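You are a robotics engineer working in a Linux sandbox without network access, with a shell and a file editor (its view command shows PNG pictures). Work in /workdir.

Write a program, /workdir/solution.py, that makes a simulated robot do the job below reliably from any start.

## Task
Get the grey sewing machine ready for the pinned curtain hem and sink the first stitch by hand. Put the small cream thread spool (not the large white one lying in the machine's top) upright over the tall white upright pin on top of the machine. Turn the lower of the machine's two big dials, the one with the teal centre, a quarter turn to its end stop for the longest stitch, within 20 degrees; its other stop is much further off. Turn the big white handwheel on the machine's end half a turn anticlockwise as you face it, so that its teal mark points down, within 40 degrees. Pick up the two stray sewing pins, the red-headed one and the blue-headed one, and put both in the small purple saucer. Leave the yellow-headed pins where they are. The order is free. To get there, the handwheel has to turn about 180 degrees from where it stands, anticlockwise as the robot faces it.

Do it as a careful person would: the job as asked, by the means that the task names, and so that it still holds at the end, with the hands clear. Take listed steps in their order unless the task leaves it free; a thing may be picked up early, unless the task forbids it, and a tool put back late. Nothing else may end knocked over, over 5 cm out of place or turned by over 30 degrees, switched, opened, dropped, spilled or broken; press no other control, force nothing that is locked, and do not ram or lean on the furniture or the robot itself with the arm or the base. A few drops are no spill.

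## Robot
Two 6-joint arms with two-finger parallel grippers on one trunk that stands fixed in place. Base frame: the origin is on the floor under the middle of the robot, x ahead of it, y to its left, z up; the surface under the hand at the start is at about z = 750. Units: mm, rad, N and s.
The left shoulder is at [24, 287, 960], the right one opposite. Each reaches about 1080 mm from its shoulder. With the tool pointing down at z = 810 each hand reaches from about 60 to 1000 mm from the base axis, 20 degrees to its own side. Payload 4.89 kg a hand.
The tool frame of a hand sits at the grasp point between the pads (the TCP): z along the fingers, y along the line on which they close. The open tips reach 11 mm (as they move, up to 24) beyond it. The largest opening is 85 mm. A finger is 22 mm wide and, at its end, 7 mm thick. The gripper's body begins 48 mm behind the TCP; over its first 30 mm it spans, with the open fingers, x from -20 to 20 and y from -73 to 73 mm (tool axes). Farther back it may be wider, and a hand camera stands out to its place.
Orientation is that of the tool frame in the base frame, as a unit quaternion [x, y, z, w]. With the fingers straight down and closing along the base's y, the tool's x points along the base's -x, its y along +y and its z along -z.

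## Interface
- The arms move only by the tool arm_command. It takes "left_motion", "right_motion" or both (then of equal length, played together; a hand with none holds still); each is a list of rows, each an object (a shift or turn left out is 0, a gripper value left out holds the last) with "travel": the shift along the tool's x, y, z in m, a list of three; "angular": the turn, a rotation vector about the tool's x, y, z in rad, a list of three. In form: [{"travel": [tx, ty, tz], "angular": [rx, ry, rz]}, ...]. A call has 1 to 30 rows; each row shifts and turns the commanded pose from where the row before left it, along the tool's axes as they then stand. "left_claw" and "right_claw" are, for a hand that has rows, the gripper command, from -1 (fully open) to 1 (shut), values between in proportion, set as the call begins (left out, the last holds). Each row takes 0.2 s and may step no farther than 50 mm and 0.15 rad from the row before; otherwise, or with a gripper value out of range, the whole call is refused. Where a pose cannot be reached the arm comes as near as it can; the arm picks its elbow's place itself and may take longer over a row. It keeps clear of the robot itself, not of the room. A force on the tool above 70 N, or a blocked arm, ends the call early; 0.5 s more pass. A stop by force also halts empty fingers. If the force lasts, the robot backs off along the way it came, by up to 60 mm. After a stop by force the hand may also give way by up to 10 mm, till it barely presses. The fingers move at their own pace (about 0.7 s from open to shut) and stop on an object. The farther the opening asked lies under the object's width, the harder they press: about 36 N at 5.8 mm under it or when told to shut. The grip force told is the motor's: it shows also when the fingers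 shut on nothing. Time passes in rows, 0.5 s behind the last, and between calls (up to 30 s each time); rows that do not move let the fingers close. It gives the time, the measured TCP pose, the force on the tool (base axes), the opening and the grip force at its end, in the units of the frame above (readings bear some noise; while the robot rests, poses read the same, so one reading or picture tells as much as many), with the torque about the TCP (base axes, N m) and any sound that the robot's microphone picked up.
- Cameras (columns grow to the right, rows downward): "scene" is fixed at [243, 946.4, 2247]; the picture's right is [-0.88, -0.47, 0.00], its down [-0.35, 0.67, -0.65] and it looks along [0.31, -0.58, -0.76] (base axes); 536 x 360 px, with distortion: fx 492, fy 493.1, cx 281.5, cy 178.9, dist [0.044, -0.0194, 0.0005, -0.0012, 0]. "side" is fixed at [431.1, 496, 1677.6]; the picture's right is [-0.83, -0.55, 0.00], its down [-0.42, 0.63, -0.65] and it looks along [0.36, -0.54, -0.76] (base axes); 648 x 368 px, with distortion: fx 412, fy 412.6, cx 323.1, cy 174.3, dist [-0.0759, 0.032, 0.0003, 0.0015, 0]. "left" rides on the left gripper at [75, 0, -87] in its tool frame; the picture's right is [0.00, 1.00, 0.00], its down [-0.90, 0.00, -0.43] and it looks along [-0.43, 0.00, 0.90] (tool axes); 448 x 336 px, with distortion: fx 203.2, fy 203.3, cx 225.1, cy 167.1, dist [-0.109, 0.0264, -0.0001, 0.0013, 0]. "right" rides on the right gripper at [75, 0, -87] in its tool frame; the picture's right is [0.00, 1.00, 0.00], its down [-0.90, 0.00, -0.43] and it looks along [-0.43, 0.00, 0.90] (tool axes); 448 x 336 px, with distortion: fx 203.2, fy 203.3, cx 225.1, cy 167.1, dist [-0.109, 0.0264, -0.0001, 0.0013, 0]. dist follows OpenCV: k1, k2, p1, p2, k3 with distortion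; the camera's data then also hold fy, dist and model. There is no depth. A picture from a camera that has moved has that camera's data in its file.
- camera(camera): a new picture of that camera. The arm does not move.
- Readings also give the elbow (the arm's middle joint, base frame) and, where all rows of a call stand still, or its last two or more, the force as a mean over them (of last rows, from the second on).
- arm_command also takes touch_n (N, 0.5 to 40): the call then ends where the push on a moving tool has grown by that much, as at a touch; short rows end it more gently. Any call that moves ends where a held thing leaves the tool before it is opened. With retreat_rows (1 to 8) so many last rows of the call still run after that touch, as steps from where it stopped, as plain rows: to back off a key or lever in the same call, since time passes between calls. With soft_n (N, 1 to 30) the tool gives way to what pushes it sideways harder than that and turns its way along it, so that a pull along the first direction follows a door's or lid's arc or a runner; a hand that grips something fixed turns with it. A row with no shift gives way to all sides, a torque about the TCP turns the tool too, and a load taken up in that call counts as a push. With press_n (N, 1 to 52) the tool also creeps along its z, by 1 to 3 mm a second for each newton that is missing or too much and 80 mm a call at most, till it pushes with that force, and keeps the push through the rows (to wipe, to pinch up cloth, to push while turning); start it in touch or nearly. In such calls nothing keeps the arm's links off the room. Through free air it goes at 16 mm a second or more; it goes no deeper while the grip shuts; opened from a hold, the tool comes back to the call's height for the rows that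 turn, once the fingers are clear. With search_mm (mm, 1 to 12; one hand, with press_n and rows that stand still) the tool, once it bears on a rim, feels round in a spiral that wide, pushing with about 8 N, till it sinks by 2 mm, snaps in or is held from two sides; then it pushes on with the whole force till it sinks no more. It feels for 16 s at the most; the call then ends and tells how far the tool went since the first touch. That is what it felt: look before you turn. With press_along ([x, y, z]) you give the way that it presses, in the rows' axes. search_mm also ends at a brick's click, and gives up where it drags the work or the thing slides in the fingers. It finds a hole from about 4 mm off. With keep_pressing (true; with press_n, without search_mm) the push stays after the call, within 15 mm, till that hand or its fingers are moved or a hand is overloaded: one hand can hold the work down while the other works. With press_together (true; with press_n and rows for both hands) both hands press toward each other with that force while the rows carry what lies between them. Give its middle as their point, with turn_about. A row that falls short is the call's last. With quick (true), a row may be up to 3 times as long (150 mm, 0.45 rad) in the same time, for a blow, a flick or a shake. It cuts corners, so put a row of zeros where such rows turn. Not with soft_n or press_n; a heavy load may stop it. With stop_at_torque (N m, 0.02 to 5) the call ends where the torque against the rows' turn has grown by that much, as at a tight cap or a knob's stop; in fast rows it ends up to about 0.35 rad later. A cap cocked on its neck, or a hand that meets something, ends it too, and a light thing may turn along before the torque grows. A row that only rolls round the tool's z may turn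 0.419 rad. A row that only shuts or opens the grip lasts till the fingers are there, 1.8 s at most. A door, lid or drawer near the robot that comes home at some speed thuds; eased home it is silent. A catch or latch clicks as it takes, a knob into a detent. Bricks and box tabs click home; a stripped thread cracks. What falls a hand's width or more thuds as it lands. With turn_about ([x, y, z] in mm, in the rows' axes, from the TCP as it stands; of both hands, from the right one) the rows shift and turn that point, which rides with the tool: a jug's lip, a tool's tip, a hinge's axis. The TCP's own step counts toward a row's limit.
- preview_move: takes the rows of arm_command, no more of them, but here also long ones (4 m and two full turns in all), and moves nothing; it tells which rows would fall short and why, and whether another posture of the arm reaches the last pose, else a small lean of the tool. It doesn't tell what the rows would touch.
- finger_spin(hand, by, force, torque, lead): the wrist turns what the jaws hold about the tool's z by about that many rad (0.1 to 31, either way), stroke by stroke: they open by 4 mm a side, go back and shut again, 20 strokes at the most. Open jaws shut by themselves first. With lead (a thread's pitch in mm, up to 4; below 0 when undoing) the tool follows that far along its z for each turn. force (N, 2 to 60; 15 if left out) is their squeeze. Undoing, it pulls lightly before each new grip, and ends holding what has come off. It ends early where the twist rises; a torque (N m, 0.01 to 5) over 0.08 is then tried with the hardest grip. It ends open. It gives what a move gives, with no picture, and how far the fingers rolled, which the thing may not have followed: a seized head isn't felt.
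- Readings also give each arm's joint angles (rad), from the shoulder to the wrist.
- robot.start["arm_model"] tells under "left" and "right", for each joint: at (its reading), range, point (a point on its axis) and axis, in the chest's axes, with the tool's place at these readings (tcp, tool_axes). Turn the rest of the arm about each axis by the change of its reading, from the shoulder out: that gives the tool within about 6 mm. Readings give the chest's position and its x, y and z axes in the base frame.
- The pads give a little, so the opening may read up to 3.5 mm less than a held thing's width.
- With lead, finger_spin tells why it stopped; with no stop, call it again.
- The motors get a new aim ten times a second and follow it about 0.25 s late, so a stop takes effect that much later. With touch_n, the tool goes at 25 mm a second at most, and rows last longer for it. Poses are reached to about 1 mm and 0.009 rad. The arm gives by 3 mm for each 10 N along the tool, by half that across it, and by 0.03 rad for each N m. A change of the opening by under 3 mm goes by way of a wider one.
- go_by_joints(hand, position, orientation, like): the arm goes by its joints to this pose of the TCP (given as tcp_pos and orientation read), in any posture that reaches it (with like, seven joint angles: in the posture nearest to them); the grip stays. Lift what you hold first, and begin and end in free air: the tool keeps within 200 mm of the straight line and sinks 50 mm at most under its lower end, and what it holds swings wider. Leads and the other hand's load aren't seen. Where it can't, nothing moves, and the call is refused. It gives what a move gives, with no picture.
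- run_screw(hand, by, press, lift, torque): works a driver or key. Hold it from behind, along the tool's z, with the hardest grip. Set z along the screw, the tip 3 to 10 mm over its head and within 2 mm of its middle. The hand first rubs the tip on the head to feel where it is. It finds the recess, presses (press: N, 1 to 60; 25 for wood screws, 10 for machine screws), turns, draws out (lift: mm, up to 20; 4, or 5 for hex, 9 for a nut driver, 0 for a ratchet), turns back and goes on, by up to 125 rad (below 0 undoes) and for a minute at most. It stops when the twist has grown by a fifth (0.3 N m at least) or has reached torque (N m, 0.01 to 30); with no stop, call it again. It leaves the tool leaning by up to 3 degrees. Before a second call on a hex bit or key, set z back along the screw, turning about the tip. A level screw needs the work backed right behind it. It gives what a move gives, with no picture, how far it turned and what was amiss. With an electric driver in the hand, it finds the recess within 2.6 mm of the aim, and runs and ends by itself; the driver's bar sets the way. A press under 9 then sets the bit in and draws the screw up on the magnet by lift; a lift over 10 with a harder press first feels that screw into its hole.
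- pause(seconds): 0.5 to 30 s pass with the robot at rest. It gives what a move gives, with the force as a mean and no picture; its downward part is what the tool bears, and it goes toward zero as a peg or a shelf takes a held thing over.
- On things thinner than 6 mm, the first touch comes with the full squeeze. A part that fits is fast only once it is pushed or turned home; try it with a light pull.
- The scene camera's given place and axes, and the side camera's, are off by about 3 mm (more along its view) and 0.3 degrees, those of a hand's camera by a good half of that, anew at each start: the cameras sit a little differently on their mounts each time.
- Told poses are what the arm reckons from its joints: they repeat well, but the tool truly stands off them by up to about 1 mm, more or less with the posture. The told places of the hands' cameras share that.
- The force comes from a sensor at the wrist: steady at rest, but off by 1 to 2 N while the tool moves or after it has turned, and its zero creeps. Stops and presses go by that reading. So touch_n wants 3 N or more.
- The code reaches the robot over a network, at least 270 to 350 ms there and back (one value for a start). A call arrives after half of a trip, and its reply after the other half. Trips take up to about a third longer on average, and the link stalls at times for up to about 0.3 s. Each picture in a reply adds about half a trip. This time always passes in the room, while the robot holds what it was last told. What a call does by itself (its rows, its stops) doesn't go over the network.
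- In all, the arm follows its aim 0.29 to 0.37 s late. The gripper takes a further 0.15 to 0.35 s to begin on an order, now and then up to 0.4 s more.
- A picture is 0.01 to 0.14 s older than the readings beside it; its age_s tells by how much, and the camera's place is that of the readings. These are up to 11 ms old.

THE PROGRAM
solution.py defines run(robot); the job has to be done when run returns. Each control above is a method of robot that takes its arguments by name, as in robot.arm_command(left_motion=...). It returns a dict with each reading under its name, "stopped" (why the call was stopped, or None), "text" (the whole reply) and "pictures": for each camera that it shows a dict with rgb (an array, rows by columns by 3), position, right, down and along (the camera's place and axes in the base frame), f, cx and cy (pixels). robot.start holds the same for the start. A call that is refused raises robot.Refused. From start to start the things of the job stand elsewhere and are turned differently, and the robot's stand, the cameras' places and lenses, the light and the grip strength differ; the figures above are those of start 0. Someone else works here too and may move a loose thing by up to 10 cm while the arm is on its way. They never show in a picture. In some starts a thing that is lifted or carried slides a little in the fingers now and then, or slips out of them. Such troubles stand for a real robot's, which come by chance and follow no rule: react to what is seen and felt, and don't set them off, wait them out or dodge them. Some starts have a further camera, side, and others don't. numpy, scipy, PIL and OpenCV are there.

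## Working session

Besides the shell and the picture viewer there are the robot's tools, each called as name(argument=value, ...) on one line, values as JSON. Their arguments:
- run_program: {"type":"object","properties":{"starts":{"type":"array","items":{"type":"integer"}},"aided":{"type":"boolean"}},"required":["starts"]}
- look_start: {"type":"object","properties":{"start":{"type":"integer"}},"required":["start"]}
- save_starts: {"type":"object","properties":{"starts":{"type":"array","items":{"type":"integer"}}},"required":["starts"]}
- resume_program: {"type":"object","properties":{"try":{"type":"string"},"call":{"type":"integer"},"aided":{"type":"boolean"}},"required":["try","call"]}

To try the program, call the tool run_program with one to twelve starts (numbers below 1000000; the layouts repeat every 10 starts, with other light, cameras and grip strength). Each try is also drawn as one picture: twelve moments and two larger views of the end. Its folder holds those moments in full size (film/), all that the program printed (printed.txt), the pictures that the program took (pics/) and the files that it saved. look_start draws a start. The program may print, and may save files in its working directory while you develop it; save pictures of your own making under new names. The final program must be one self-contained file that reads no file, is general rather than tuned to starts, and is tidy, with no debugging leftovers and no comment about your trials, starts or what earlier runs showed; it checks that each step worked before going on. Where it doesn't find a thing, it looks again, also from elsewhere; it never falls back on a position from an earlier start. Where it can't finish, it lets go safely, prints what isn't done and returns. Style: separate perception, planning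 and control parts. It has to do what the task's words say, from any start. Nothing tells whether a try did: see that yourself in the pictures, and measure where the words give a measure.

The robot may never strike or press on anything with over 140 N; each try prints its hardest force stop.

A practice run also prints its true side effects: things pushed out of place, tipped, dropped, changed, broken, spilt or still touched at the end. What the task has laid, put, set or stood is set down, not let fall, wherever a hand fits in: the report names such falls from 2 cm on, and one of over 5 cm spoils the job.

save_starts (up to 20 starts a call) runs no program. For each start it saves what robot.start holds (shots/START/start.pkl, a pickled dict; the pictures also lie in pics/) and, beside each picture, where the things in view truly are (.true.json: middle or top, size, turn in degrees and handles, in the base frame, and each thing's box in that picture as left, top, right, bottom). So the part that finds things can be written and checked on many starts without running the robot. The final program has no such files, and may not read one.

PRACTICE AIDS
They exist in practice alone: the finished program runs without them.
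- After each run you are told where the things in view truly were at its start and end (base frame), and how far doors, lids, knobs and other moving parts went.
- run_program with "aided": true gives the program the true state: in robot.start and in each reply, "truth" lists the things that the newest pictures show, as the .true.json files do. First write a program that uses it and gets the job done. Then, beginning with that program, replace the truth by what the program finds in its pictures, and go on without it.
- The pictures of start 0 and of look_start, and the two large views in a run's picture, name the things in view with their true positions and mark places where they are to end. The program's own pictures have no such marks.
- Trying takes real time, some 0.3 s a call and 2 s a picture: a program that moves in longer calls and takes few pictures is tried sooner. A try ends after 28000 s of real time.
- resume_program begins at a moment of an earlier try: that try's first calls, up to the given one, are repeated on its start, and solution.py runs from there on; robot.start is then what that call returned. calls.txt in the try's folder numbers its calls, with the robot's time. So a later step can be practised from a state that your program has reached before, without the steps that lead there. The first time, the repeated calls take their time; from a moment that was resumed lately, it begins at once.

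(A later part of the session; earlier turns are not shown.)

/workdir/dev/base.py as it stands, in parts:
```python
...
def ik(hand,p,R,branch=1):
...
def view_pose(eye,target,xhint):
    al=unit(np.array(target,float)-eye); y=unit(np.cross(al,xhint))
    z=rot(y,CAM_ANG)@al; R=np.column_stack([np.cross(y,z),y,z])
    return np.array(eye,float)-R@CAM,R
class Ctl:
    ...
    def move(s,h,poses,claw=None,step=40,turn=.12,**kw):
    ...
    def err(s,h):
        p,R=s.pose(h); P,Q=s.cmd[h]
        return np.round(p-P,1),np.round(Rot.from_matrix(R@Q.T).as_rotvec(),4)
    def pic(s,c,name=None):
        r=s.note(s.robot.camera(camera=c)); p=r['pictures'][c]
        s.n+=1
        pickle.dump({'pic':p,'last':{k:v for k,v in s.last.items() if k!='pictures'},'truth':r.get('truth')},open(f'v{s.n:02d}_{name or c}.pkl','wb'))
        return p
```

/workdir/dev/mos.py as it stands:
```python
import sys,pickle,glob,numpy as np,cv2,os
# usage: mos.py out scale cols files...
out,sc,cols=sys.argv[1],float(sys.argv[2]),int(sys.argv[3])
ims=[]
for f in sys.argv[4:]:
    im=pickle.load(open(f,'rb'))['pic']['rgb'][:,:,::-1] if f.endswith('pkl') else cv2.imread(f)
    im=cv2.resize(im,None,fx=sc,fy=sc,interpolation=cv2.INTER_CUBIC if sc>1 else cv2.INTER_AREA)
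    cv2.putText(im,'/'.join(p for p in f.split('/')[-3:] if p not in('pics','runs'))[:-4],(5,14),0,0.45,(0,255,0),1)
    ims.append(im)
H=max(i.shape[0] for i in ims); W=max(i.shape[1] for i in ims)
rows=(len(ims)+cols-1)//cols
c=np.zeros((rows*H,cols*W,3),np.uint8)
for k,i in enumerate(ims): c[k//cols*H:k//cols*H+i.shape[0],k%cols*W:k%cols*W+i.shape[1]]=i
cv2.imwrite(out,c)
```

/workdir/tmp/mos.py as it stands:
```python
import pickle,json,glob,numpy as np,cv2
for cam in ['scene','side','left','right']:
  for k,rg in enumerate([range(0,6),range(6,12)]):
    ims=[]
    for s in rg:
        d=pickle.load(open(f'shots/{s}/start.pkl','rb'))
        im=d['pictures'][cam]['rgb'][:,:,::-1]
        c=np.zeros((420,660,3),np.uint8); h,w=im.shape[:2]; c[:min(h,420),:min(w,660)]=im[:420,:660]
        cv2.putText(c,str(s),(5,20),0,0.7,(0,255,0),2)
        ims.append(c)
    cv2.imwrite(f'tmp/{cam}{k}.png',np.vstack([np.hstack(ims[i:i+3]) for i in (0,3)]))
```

View /workdir/tmp/z.png

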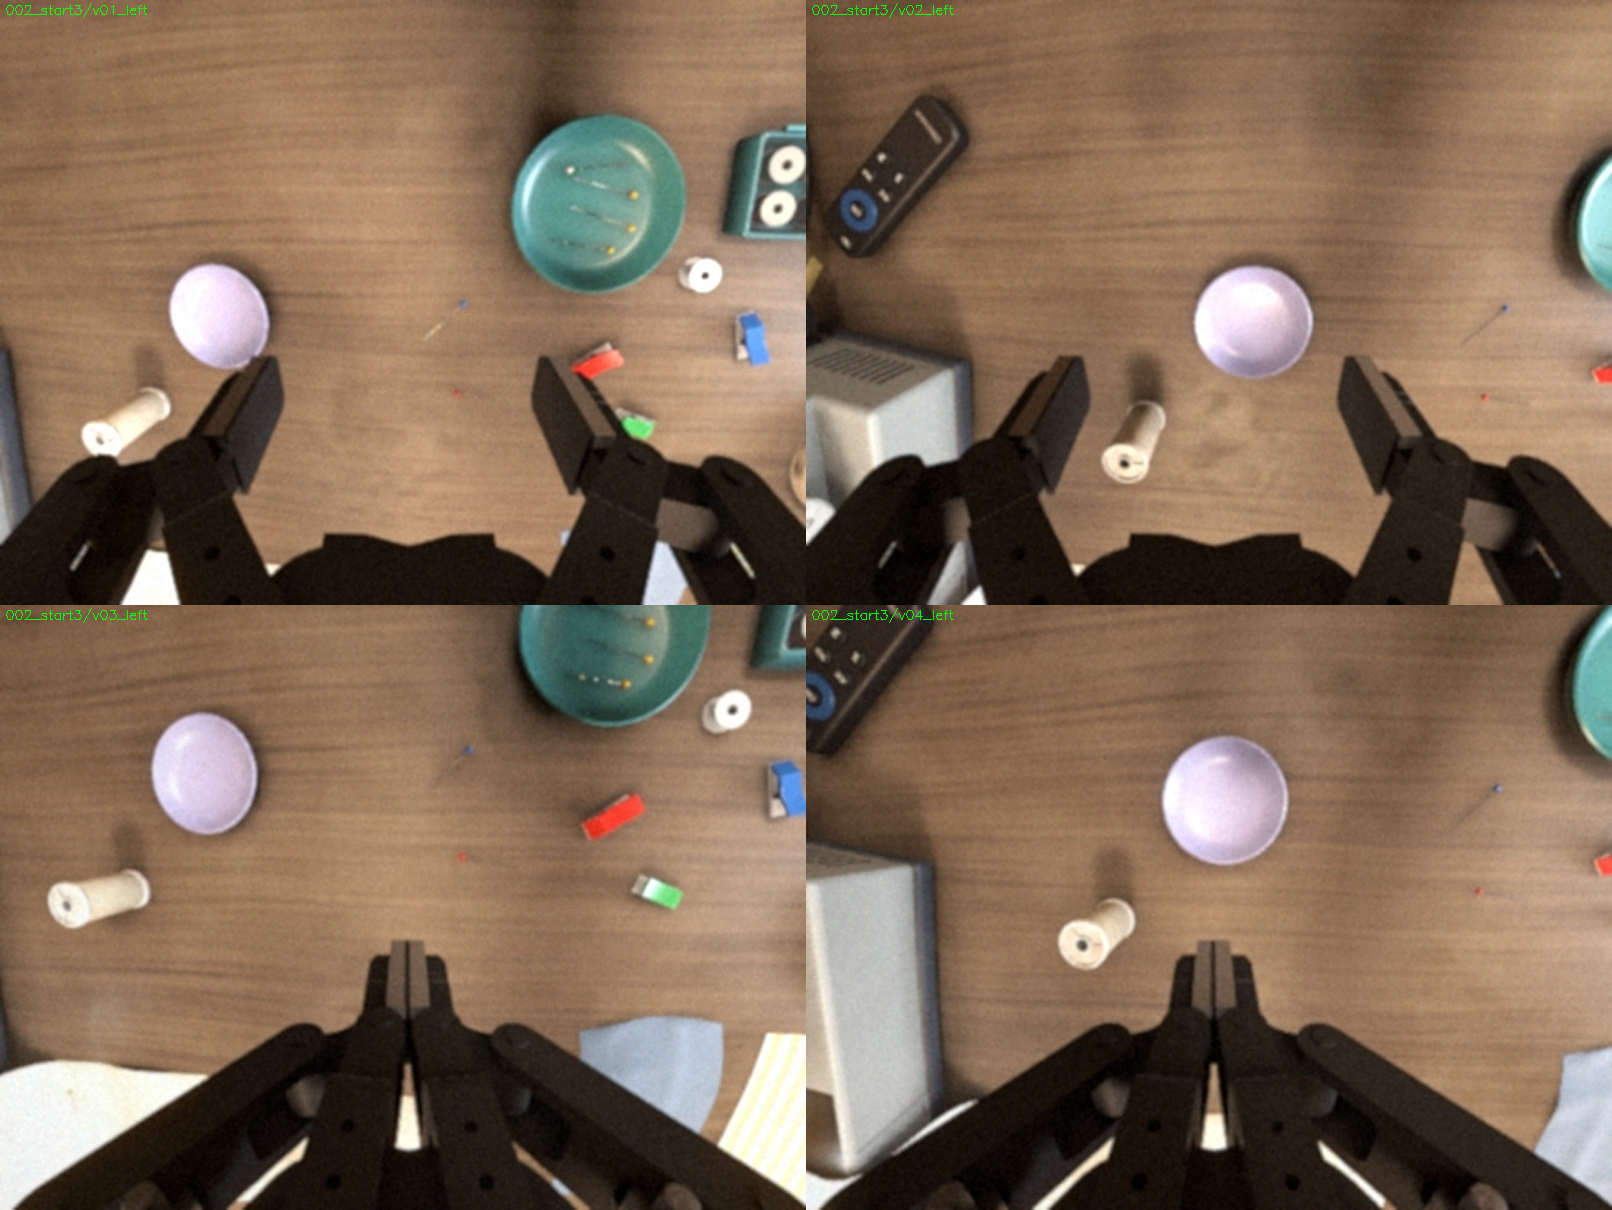

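```bash
cd /workdir/dev; cat > e2.py <<'E'
def dirv(az,el): az,el=np.radians([az,el]); return np.array([math.cos(az)*math.cos(el),math.sin(az)*math.cos(el),-math.sin(el)])
PLAN=[('left',(830,-220,940),-45,25,330,-Z),('left',(873,-185,900),-60,15,220,-Z),('left',(873,-185,883),-80,15,170,-Z),('left',(873,-185,883),-85,25,220,-Z),('left',(873,-185,883),-35,10,190,-Z),('left',(810,-250,1030),-70,15,220,-Z),('left',(800,-240,976),-80,10,200,-Z),('left',None),
('right',(778,-239,976),-10,10,260,-Z),('right',(778,-239,976),-10,0,170,-Z),('right',(822,-282,1070),-10,10,170,-Z),('right',(822,-282,1070),-30,40,190,-Z),('right',(850,-260,1040),-10,55,260,-Z),('right',None)]
def run(robot):
    c=Ctl(robot); home=dict(c.cmd)
    for it in PLAN:
        h=it[0]
        if it[1] is None:
            c.move(h,[home[h]]); continue
        t=np.array(it[1],float); p,R=view_pose(t-dirv(it[2],it[3])*it[4],t,it[5])
        r=c.move(h,[(p,R)]); print(c.err(h),r[h+'_joint angles'])
        c.pic(h)
        if it[4]==170: c.pic('scene'); c.pic('side')
if __name__=='__main__':
    for it in PLAN:
        if it[1] is None: continue
        t=np.array(it[1],float); p,R=view_pose(t-dirv(it[2],it[3])*it[4],t,it[5]); print(it[:5],p.round(),ik(it[0],p,R))
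E
cat base.py e2.py > ../solution.py; python3 ../solution.py
```

```text
('left', (830, -220, 940), -45, 25, 330) [ 699.  -89. 1060.] [ 0.44310831  0.50885536  1.44280639  2.61193404  1.35563944 -0.26830855]
('left', (873, -185, 900), -60, 15, 220) [ 824. -100.  957.] [ 0.31641047  0.88217513  1.1690319   2.76827923  1.03846371 -0.52716308]
('left', (873, -185, 883), -80, 15, 170) [ 864. -136.  928.] [ 0.29545302  1.12114003  0.72581487  2.33452002  0.8258013  -0.9070422 ]
('left', (873, -185, 883), -85, 25, 220) [865. -99. 957.] [ 0.27844944  1.08824862  0.5904365   1.9653712   0.9347434  -1.11012286]
('left', (873, -185, 883), -35, 10, 190) [ 813. -143.  927.] [ 0.4690833   0.95814469  1.20379669  3.10838673  1.45549916 -0.08269841]
('left', (810, -250, 1030), -70, 15, 220) [ 777. -158. 1087.] [ 0.37993838  0.76818612  1.01469524  2.44528319  0.96775782 -0.62871539]
('left', (800, -240, 976), -80, 10, 200) [ 786. -159. 1021.] [ 0.33748733  0.87604393  1.02443191  2.50235121  0.78169741 -0.80174002]
('right', (778, -239, 976), -10, 10, 260) [ 638. -214. 1032.] [0.25749615 0.23017966 2.13701631 3.27219528 1.91865528 0.26160784]
('right', (778, -239, 976), -10, 0, 170) [ 720. -229. 1006.] [0.20479525 0.49146246 2.00508308 3.59298819 1.91158102 0.16995495]
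('right', (822, -282, 1070), -10, 10, 170) [ 770. -273. 1110.] [0.09062832 0.31137427 1.77830106 3.02398329 1.78580262 0.1564017 ]
('right', (822, -282, 1070), -30, 40, 190) [ 786. -261. 1144.] [0.11506704 0.42086433 1.19586748 1.96751362 1.82060418 0.59417261]
('right', (850, -260, 1040), -10, 55, 260) [ 790. -249. 1180.] [0.06250184 0.53714011 0.83587267 1.53427986 1.60956653 0.23390141]
```

```bash
cd /workdir/dev; sed -i "s/r=c.move(h,\[(p,R)\]);/r=c.move(h,[(p,R)],claw=-1);/" e2.py; cat base.py e2.py > ../solution.py
```

```text
(no output)
```

run_program(starts=[3], aided=true)

```text
start 3: the program ran to its end; ended at 40 s after 32 calls; force stops 0; side effects: none; picture: runs/003_start3/film.png
truly, at the start (base frame, mm): thread spool middle [850.0, -10.0, 778.0], turned -89.0 degrees; upright spool pin top [822.0, -282.0, 1038.0], turned 170.0 degrees; stitch length dial middle [873.0, -191.0, 883.0], turned to 150.0 degrees (shut 0.0, open 240.0); handwheel middle [778.0, -239.0, 976.0], turned to 0.0 degrees (shut 0.0, open 360.0); small saucer middle [771.0, 67.0, 757.0], turned -150.0 degrees
truly, at the end (base frame, mm): thread spool middle [850.0, -10.0, 778.0], turned -89.0 degrees; upright spool pin top [822.0, -282.0, 1038.0], turned 170.0 degrees; stitch length dial middle [873.0, -191.0, 883.0], turned to 150.0 degrees (shut 0.0, open 240.0); handwheel middle [778.0, -239.0, 976.0], turned to 0.0 degrees (shut 0.0, open 360.0); small saucer middle [771.0, 67.0, 757.0], turned -150.0 degrees
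truly, parts that move: stitch length dial turns from 0 (shut) to 240 (open) degrees: 150 at the start, 150 to 150 on the way, 150 at the end; handwheel turns from 0 (shut) to 360 (open) degrees: 0 at the start, 0 to 0 on the way, 0 at the end; winder spindle turns from 0 (shut) to 360 (open) degrees: -0 at the start, -0 to -0 on the way, -0 at the end; stitch dial turns from 0 (shut) to 180 (open) degrees: 0 at the start, 0 to 0 on the way, 0 at the end; stitch width wheel turns from 0 (shut) to 100 (open) degrees: 50 at the start, 50 to 50 on the way, 50 at the end; power switch turns from -14 (shut) to 14 (open) degrees: 14 at the start, 14 to 14 on the way, 14 at the end; needle position wheel turns from 0 (shut) to 100 (open) degrees: 50 at the start, 50 to 50 on the way, 50 at the end; remote button one slides from 0 (shut) to 2 (open) mm: -0 at the start, -0 to -0 on the way, -0 at the end
(array([ 0. , -0.1, -0.5]), array([ 0.0028, -0.0011, -0.0011])) [0.443, 0.51, 0.0, 1.443, 2.613, 1.358, -0.271]
(array([-0.1,  0. , -0.3]), array([0.0057, 0.0015, 0.0025])) [0.318, 0.881, 0.0, 1.169, 2.763, 1.044, -0.529]
(array([-0.2, -0.2,  0.7]), array([-0.0007,  0.0026,  0.0005])) [0.295, 1.121, 0.0, 0.724, 2.332, 0.826, -0.906]
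(array([ 0.4,  0.2, -0.2]), array([-0.0024,  0.0001,  0.0013])) [0.278, 1.087, 0.0, 0.592, 1.969, 0.934, -1.108]
(array([-0.1,  0.4,  0.9]), array([-0.0009, -0.0002,  0.0004])) [0.469, 0.956, 0.0, 1.206, 3.112, 1.456, -0.082]
(array([0.1, 0. , 0. ]), array([ 0.0018, -0.0012,  0.0007])) [0.38, 0.768, 0.0, 1.014, 2.443, 0.97, -0.63]
(array([-0.1, -0. ,  0.5]), array([-0.0015,  0.0007,  0.0002])) [0.337, 0.876, 0.0, 1.025, 2.503, 0.78, -0.801]
(array([-0.7, -0. ,  0.8]), array([ 0.0016,  0.004 , -0.0029])) [0.258, 0.225, 0.0, 2.136, 3.262, 1.92, 0.265]
(array([-0.1, -0.1,  0.4]), array([ 0.0011,  0.0059, -0.0027])) [0.206, 0.489, 0.0, 2.004, 3.583, 1.915, 0.175]
(array([-0.1,  0.3,  0.1]), array([ 0.0004,  0.0006, -0.001 ])) [0.091, 0.311, 0.0, 1.778, 3.025, 1.787, 0.157]
(array([ 0.1, -0.3,  0.8]), array([0.0015, 0.002 , 0.0044])) [0.113, 0.421, 0.0, 1.192, 1.962, 1.817, 0.59]
(array([-0.6, -0.3,  0.1]), array([ 0.0005, -0.001 , -0.0022])) [0.063, 0.534, 0.0, 0.841, 1.538, 1.609, 0.236]
```

```bash
cd /workdir; python3 dev/mos.py tmp/z.png 1.0 4 runs/003_start3/v*left.pkl runs/003_start3/v*right.pkl;  python3 dev/mos.py tmp/z2.png 1.0 3 runs/003_start3/v*scene.pkl runs/003_start3/v*side.pkl
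```

```text
(no output)
```

View /workdir/tmp/z.png

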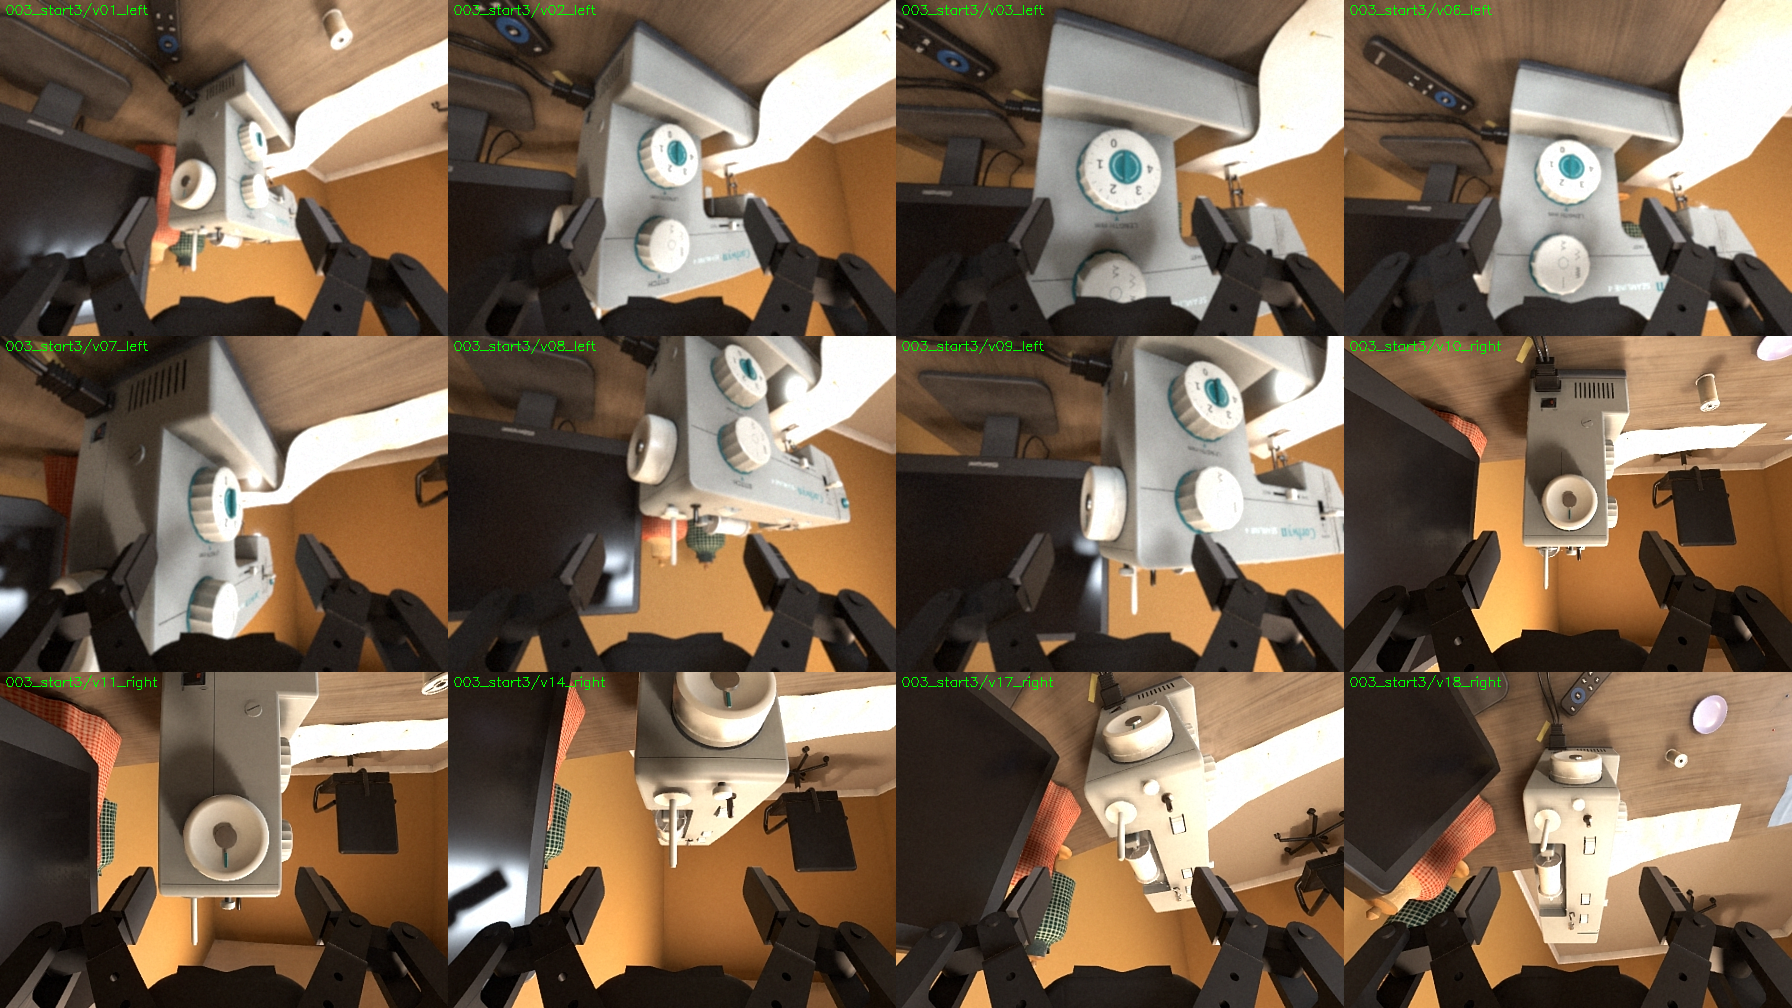

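View /workdir/tmp/z2.png

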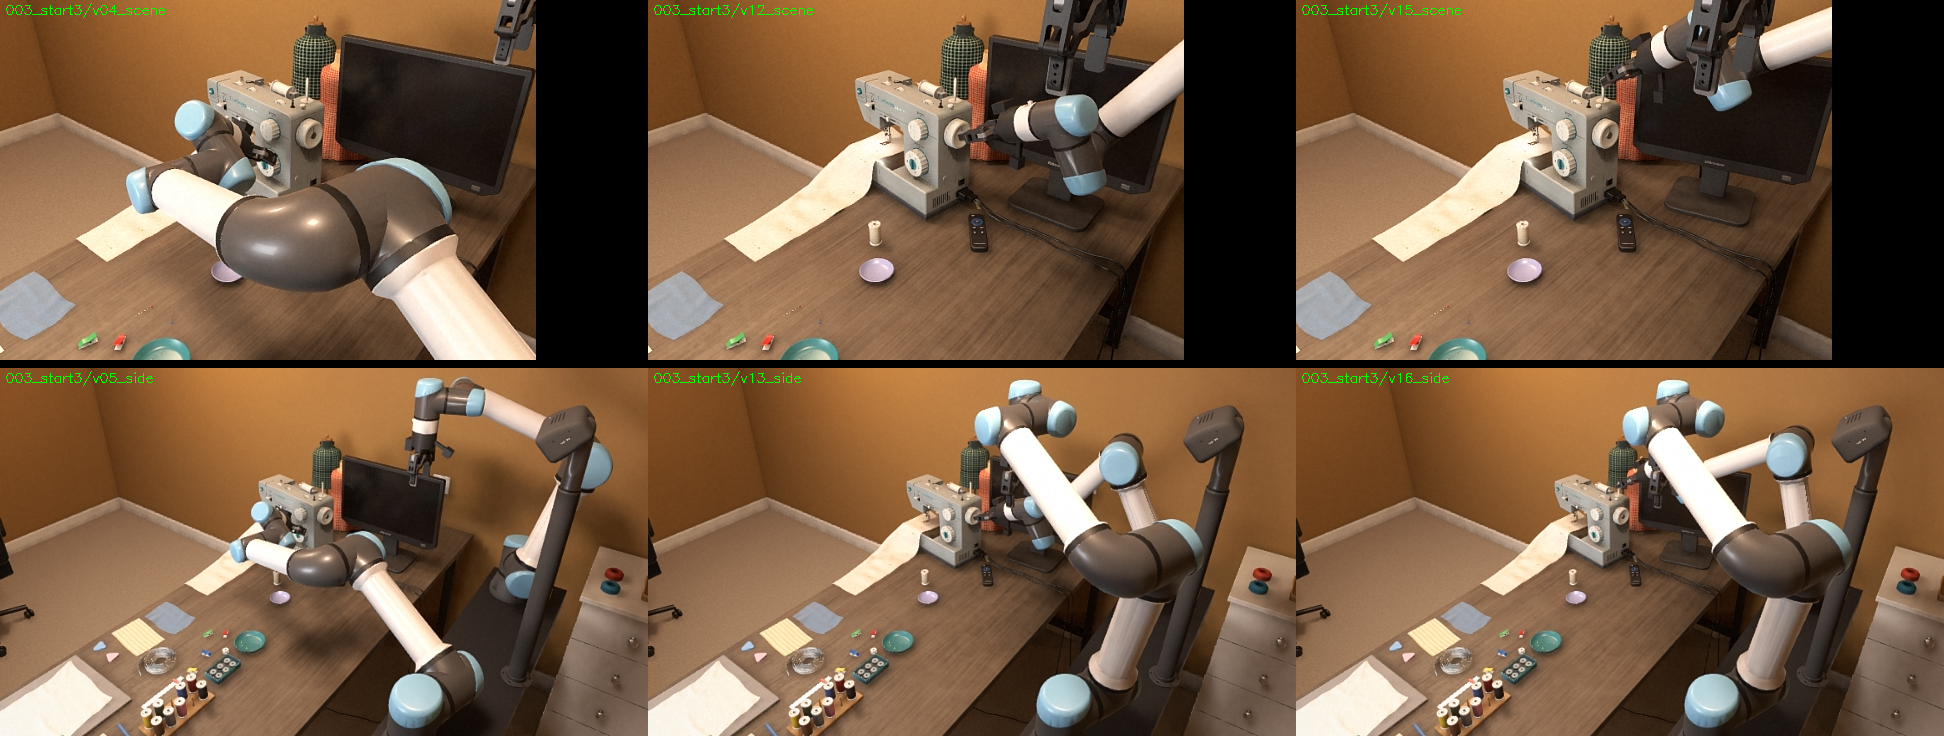

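```bash
cd /workdir; cat > dev/cam.py <<'E'
import numpy as np,cv2,pickle,math
class Cam:
    def __init__(s,p):
        s.rgb=p['rgb']; s.pos=np.array(p['position'],float)
        A=np.array([p['right'],p['down'],p['along']],float); u,_,vt=np.linalg.svd(A); s.A=u@vt
        s.K=np.array([[p['f'],0,p['cx']],[0,p.get('fy',p['f']),p['cy']],[0,0,1.]]); s.d=np.array(p.get('dist',[0]*5),float)
    def proj(s,P):
        q=(np.asarray(P,float)-s.pos)@s.A.T
        z=np.maximum(q[...,2],1e-3); x=q[...,0]/z; y=q[...,1]/z; r=x*x+y*y; k1,k2,p1,p2,k3=s.d
        g=1+k1*r+k2*r*r+k3*r**3
        return np.stack([(x*g+2*p1*x*y+p2*(r+2*x*x))*s.K[0,0]+s.K[0,2],(y*g+p1*(r+2*y*y)+2*p2*x*y)*s.K[1,1]+s.K[1,2]],-1)
    def ray(s,uv):
        n=cv2.undistortPointsIter(np.array(uv,float).reshape(-1,1,2),s.K,s.d,None,None,(3,50,1e-9)).reshape(-1,2)
        d=np.c_[n,np.ones(len(n))]@s.A; return (d/np.linalg.norm(d,axis=1)[:,None]).reshape(np.shape(uv)[:-1]+(3,))
    def hit(s,uv,p0,n):
        d=s.ray(uv); return s.pos+d*((np.array(p0)-s.pos)@n/(d@n))[...,None]
    def sample(s,P,img=None):
        m=s.proj(P).astype(np.float32); return cv2.remap(s.rgb if img is None else img,m[...,0],m[...,1],cv2.INTER_CUBIC)
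def load(f): return Cam(pickle.load(open(f,'rb'))['pic'])
U=np.array([math.cos(.18),-math.sin(.18),0]); V=np.array([math.sin(.18),math.cos(.18),0]); Z=np.array([0,0,1.]); O=np.array([792,-241,0.])
def ortho(c,p0,a,b,ar,br,sc,grid=10):
    A=np.arange(ar[0],ar[1],np.sign(ar[1]-ar[0])/sc); B=np.arange(br[0],br[1],np.sign(br[1]-br[0])/sc)
    im=np.ascontiguousarray(c.sample(p0+A[None,:,None]*a+B[:,None,None]*b)[:,:,::-1])
    ov=im.copy()
    for i,x in enumerate(A):
        if abs(x/grid-round(x/grid))<1e-4:
            cv2.line(ov,(i,0),(i,9999),(0,255,0),1)
            if round(x/grid)%2==0: cv2.putText(im,str(round(x)),(i+1,10),0,.35,(0,0,255),1);cv2.putText(ov,str(round(x)),(i+1,10),0,.35,(0,0,255),1)
    for i,x in enumerate(B):
        if abs(x/grid-round(x/grid))<1e-4:
            cv2.line(ov,(0,i),(9999,i),(0,255,0),1)
            if round(x/grid)%2==0: cv2.putText(im,str(round(x)),(0,i-1),0,.35,(0,0,255),1);cv2.putText(ov,str(round(x)),(0,i-1),0,.35,(0,0,255),1)
    return cv2.addWeighted(im,.75,ov,.25,0)
def tri(cs,uvs):
    A=np.zeros((3,3)); b=np.zeros(3)
    for c,uv in zip(cs,uvs):
        d=c.ray(uv); M=np.eye(3)-np.outer(d,d); A+=M; b+=M@c.pos
    P=np.linalg.solve(A,b); return P,[np.round(c.proj(P)-uv,1) for c,uv in zip(cs,uvs)]
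def tile(ims,cols):
    H=max(i.shape[0] for i in ims); W=max(i.shape[1] for i in ims)
    c=np.zeros(((len(ims)+cols-1)//cols*H,cols*W,3),np.uint8)
    for k,i in enumerate(ims):
        if i.ndim==2: i=np.dstack([i]*3)
        c[k//cols*H:k//cols*H+i.shape[0],k%cols*W:k%cols*W+i.shape[1]]=i
    return c
E
cat > tmp/a.py <<'E'
import sys; sys.path.insert(0,'dev')
from cam import *
L=lambda n:load('runs/003_start3/'+n+'.pkl')
ims=[ortho(L('v03_left'),O+V*70,U,Z,(120,20),(935,835),4.5),
ortho(L('v06_left'),O+V*70,U,Z,(120,20),(935,835),4.5),
ortho(L('v07_left'),O+V*70,U,Z,(120,20),(935,835),4.5),
ortho(L('v07_left'),O+U*70,V,Z,(110,10),(935,835),4.5),
ortho(L('v11_right'),O-U*24,V,Z,(50,-50),(1025,925),4.5),
ortho(L('v09_left'),O,U,Z,(50,-50),(1025,925),4.5),
ortho(L('v14_right'),O+U*37,V,Z,(30,-70),(1115,1015),4.5),
ortho(L('v08_left'),O-V*35,U,Z,(100,0),(1115,1015),4.5)]
cv2.imwrite('tmp/z.png',tile(ims,4))
ims=[ortho(L('v10_right'),O,V,Z,(130,-200),(1120,740),1.6,20),ortho(L('v06_left'),O+V*53,U,Z,(380,-40),(1120,740),1.6,20),ortho(L('v18_right'),O+Z*1035,V,U,(120,-260),(380,-40),1.6,20)]
cv2.imwrite('tmp/z2.png',tile(ims,3))
import glob
seen={}
for f in sorted(glob.glob('runs/003_start3/*.pkl')):
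    for t in pickle.load(open(f,'rb'))['truth']: seen[t['name']]=t
for n,t in seen.items():
    if 'remote' not in n: print({k:v for k,v in t.items() if k in('name','centre','size','yaw','pivot','foot_top_z','corners')})
E
python3 tmp/a.py
```

```text
{'name': 'thread spool', 'centre': [850.0, -10.0, 778.0], 'size': [29.0, 29.0, 56.0], 'yaw': -89.0, 'foot_top_z': [750.0, 806.0]}
{'name': 'upright spool pin', 'size': [30.0, 30.0], 'yaw': 170.0}
{'name': 'stitch length dial', 'centre': [873.0, -191.0, 883.0], 'pivot': [871.0, -201.0, 883.0]}
{'name': 'handwheel', 'centre': [778.0, -239.0, 976.0], 'pivot': [792.0, -241.0, 976.0]}
{'name': 'small saucer', 'centre': [771.0, 67.0, 757.0], 'size': [76.0, 74.0, 14.0], 'yaw': -150.0, 'foot_top_z': [750.0, 764.0]}
{'name': 'winder spindle', 'centre': [828.0, -234.0, 1043.0], 'pivot': [828.0, -234.0, 1035.0]}
{'name': 'stitch dial', 'centre': [865.0, -190.0, 978.0], 'pivot': [863.0, -200.0, 978.0]}
{'name': 'stitch width wheel', 'centre': [871.0, -236.0, 1022.0], 'pivot': [870.0, -242.0, 1022.0]}
{'name': 'large thread spool', 'centre': [912.0, -302.0, 1037.0], 'size': [38.0, 38.0, 62.0], 'yaw': -100.0, 'foot_top_z': [1017.0, 1057.0]}
{'name': 'power switch', 'centre': [790.0, -274.0, 819.0], 'pivot': [790.0, -274.0, 819.0]}
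{'name': 'speed slider', 'centre': [992.0, -220.0, 962.0]}
{'name': 'sewing machine', 'centre': [969.0, -259.0, 922.0], 'size': [353.0, 157.0, 345.0], 'yaw': 170.0, 'foot_top_z': [750.0, 1095.0]}
{'name': 'needle position wheel', 'centre': [980.0, -256.0, 1022.0], 'pivot': [979.0, -262.0, 1022.0]}
{'name': 'sewing machine plug', 'centre': [761.0, -269.0, 790.0], 'size': [41.0, 19.0, 50.0], 'yaw': -100.0, 'foot_top_z': [780.0, 799.0]}
{'name': 'hem pin', 'centre': [1069.0, -183.0, 829.0], 'size': [41.0, 3.0, 4.0], 'yaw': 168.0, 'foot_top_z': [824.0, 833.0]}
{'name': 'reverse lever', 'centre': [1066.0, -227.0, 982.0]}
{'name': 'thread tension wheel', 'centre': [1037.0, -266.0, 1022.0], 'pivot': [1036.0, -272.0, 1022.0]}
{'name': 'machine socket', 'centre': [792.0, -275.0, 790.0]}
{'name': 'monitor', 'centre': [577.0, -456.0, 962.0], 'size': [180.0, 442.0, 425.0], 'yaw': 103.0, 'foot_top_z': [750.0, 1175.0]}
{'name': 'felt snippet', 'centre': [749.0, -301.0, 751.0], 'corners': [[728.0, -289.0, 751.0], [762.0, -321.0, 751.0], [770.0, -314.0, 751.0], [737.0, -282.0, 751.0]]}
{'name': 'monitor power button', 'centre': [414.0, -401.0, 888.0]}
{'name': 'presser foot lever', 'centre': [1018.0, -301.0, 910.0], 'pivot': [1023.0, -302.0, 938.0]}
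```

View /workdir/tmp/z.png

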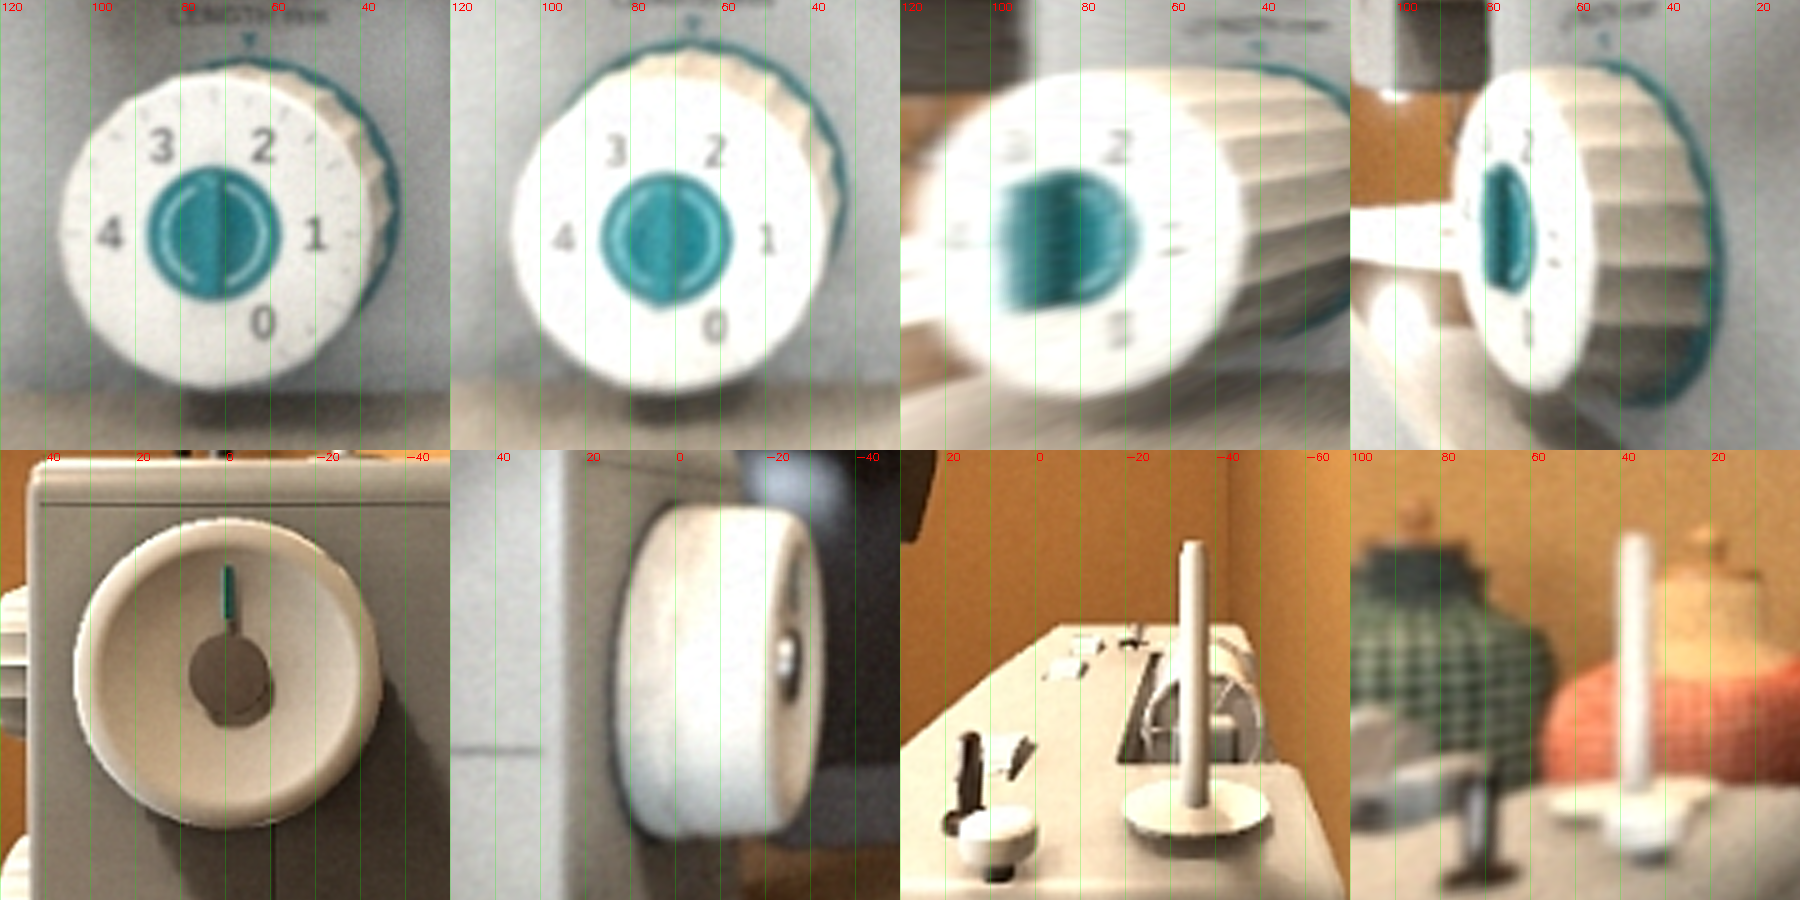

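View /workdir/tmp/z2.png

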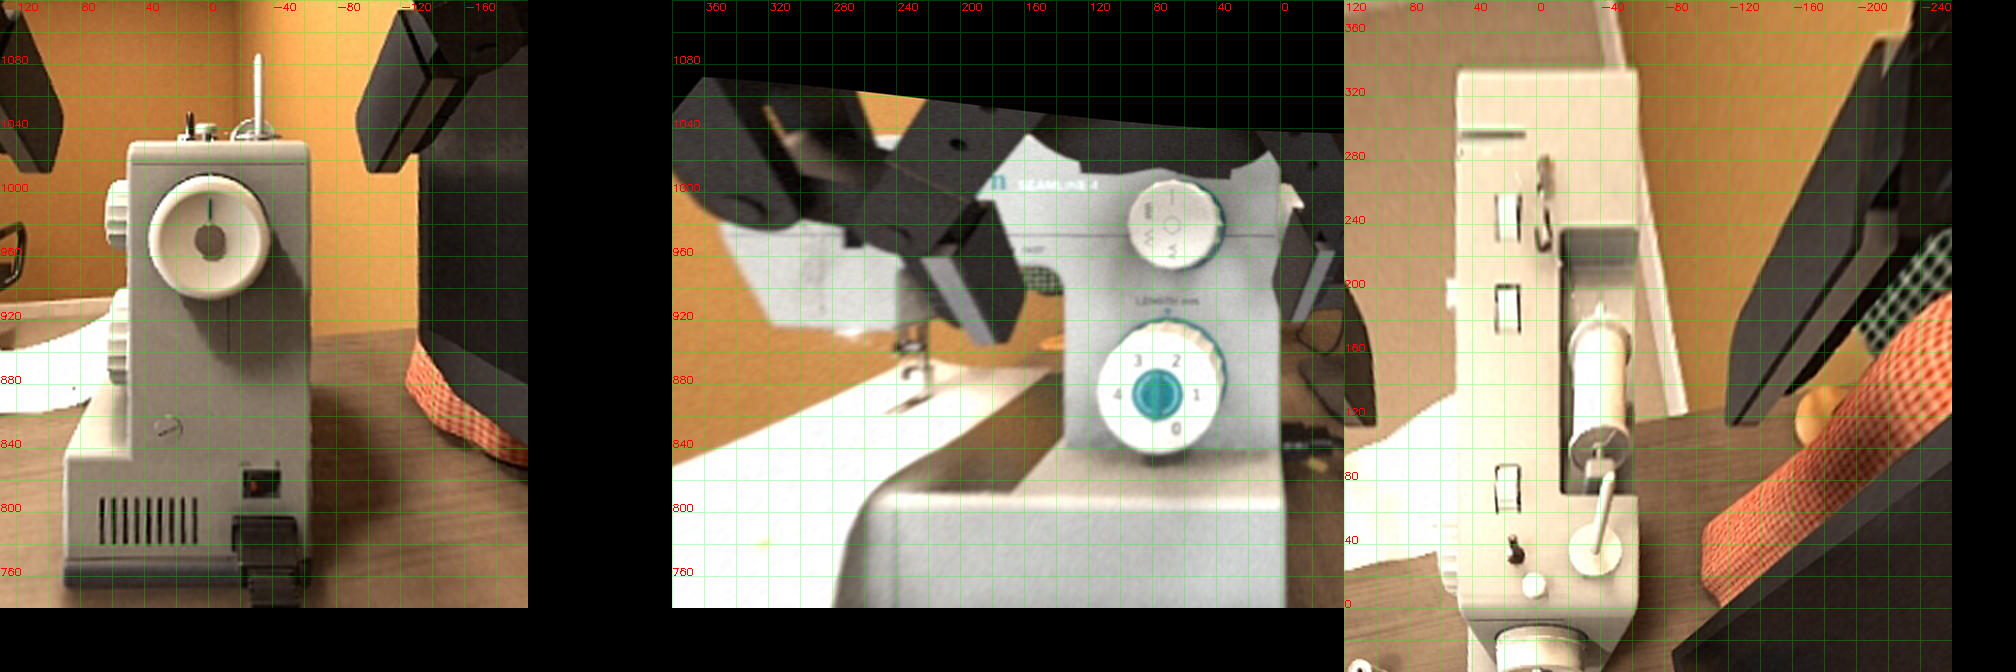

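```bash
cd /workdir; cat > tmp/a.py <<'E'
import sys; sys.path.insert(0,'dev')
from cam import *
import glob
for f in sorted(glob.glob('runs/003_start3/*.pkl')):
    print(f[-14:],[(t['name'][-6:],t['centre'],t.get('yaw')) for t in pickle.load(open(f,'rb'))['truth'] if 'monitor' in t['name']])
def S(s,c): return Cam(pickle.load(open(f'shots/{s}/start.pkl','rb'))['pictures'][c])
X,Y=np.eye(3)[:2]
ims=[ortho(S(3,'right'),Z*1175,Y,X,(-250,-600),(900,300),1,50),ortho(S(4,'right'),Z*1175,Y,X,(-250,-600),(900,300),1,50),ortho(S(6,'scene'),Z*1175,Y,X,(-250,-600),(900,300),1,50),ortho(S(16,'side'),Z*750,Y,X,(700,-800),(1300,200),.55,100)]
cv2.imwrite('tmp/z.png',np.hstack([i[:600] for i in ims]))
ims=[]
for s,c,h in [(1,'scene','left'),(4,'scene','left'),(11,'scene','left')]:
    d=pickle.load(open(f'shots/{s}/start.pkl','rb'))
    ims.append(ortho(S(s,c),np.array(d[h+'_tcp_pos']),-X,Z,(-100,160),(240,-40),2,20))
cv2.imwrite('tmp/z2.png',(255*(tile(ims,3)/255.)**.6).astype(np.uint8))
E
python3 tmp/a.py
```

```text
3/v01_left.pkl []
3/v02_left.pkl []
3/v03_left.pkl []
/v04_scene.pkl []
3/v05_side.pkl []
3/v06_left.pkl []
3/v07_left.pkl []
3/v08_left.pkl []
3/v09_left.pkl []
/v10_right.pkl [('onitor', [585.0, -432.0, 962.0], 91.0), ('button', [414.0, -401.0, 888.0], None)]
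/v11_right.pkl [('onitor', [585.0, -433.0, 962.0], 92.0)]
/v12_scene.pkl [('onitor', [585.0, -433.0, 962.0], 92.0)]
3/v13_side.pkl [('onitor', [585.0, -433.0, 962.0], 92.0)]
/v14_right.pkl [('onitor', [577.0, -456.0, 962.0], 103.0)]
/v15_scene.pkl [('onitor', [577.0, -456.0, 962.0], 103.0)]
3/v16_side.pkl [('onitor', [577.0, -456.0, 962.0], 103.0)]
/v17_right.pkl [('onitor', [577.0, -456.0, 962.0], 103.0)]
/v18_right.pkl [('onitor', [577.0, -456.0, 962.0], 103.0)]
```

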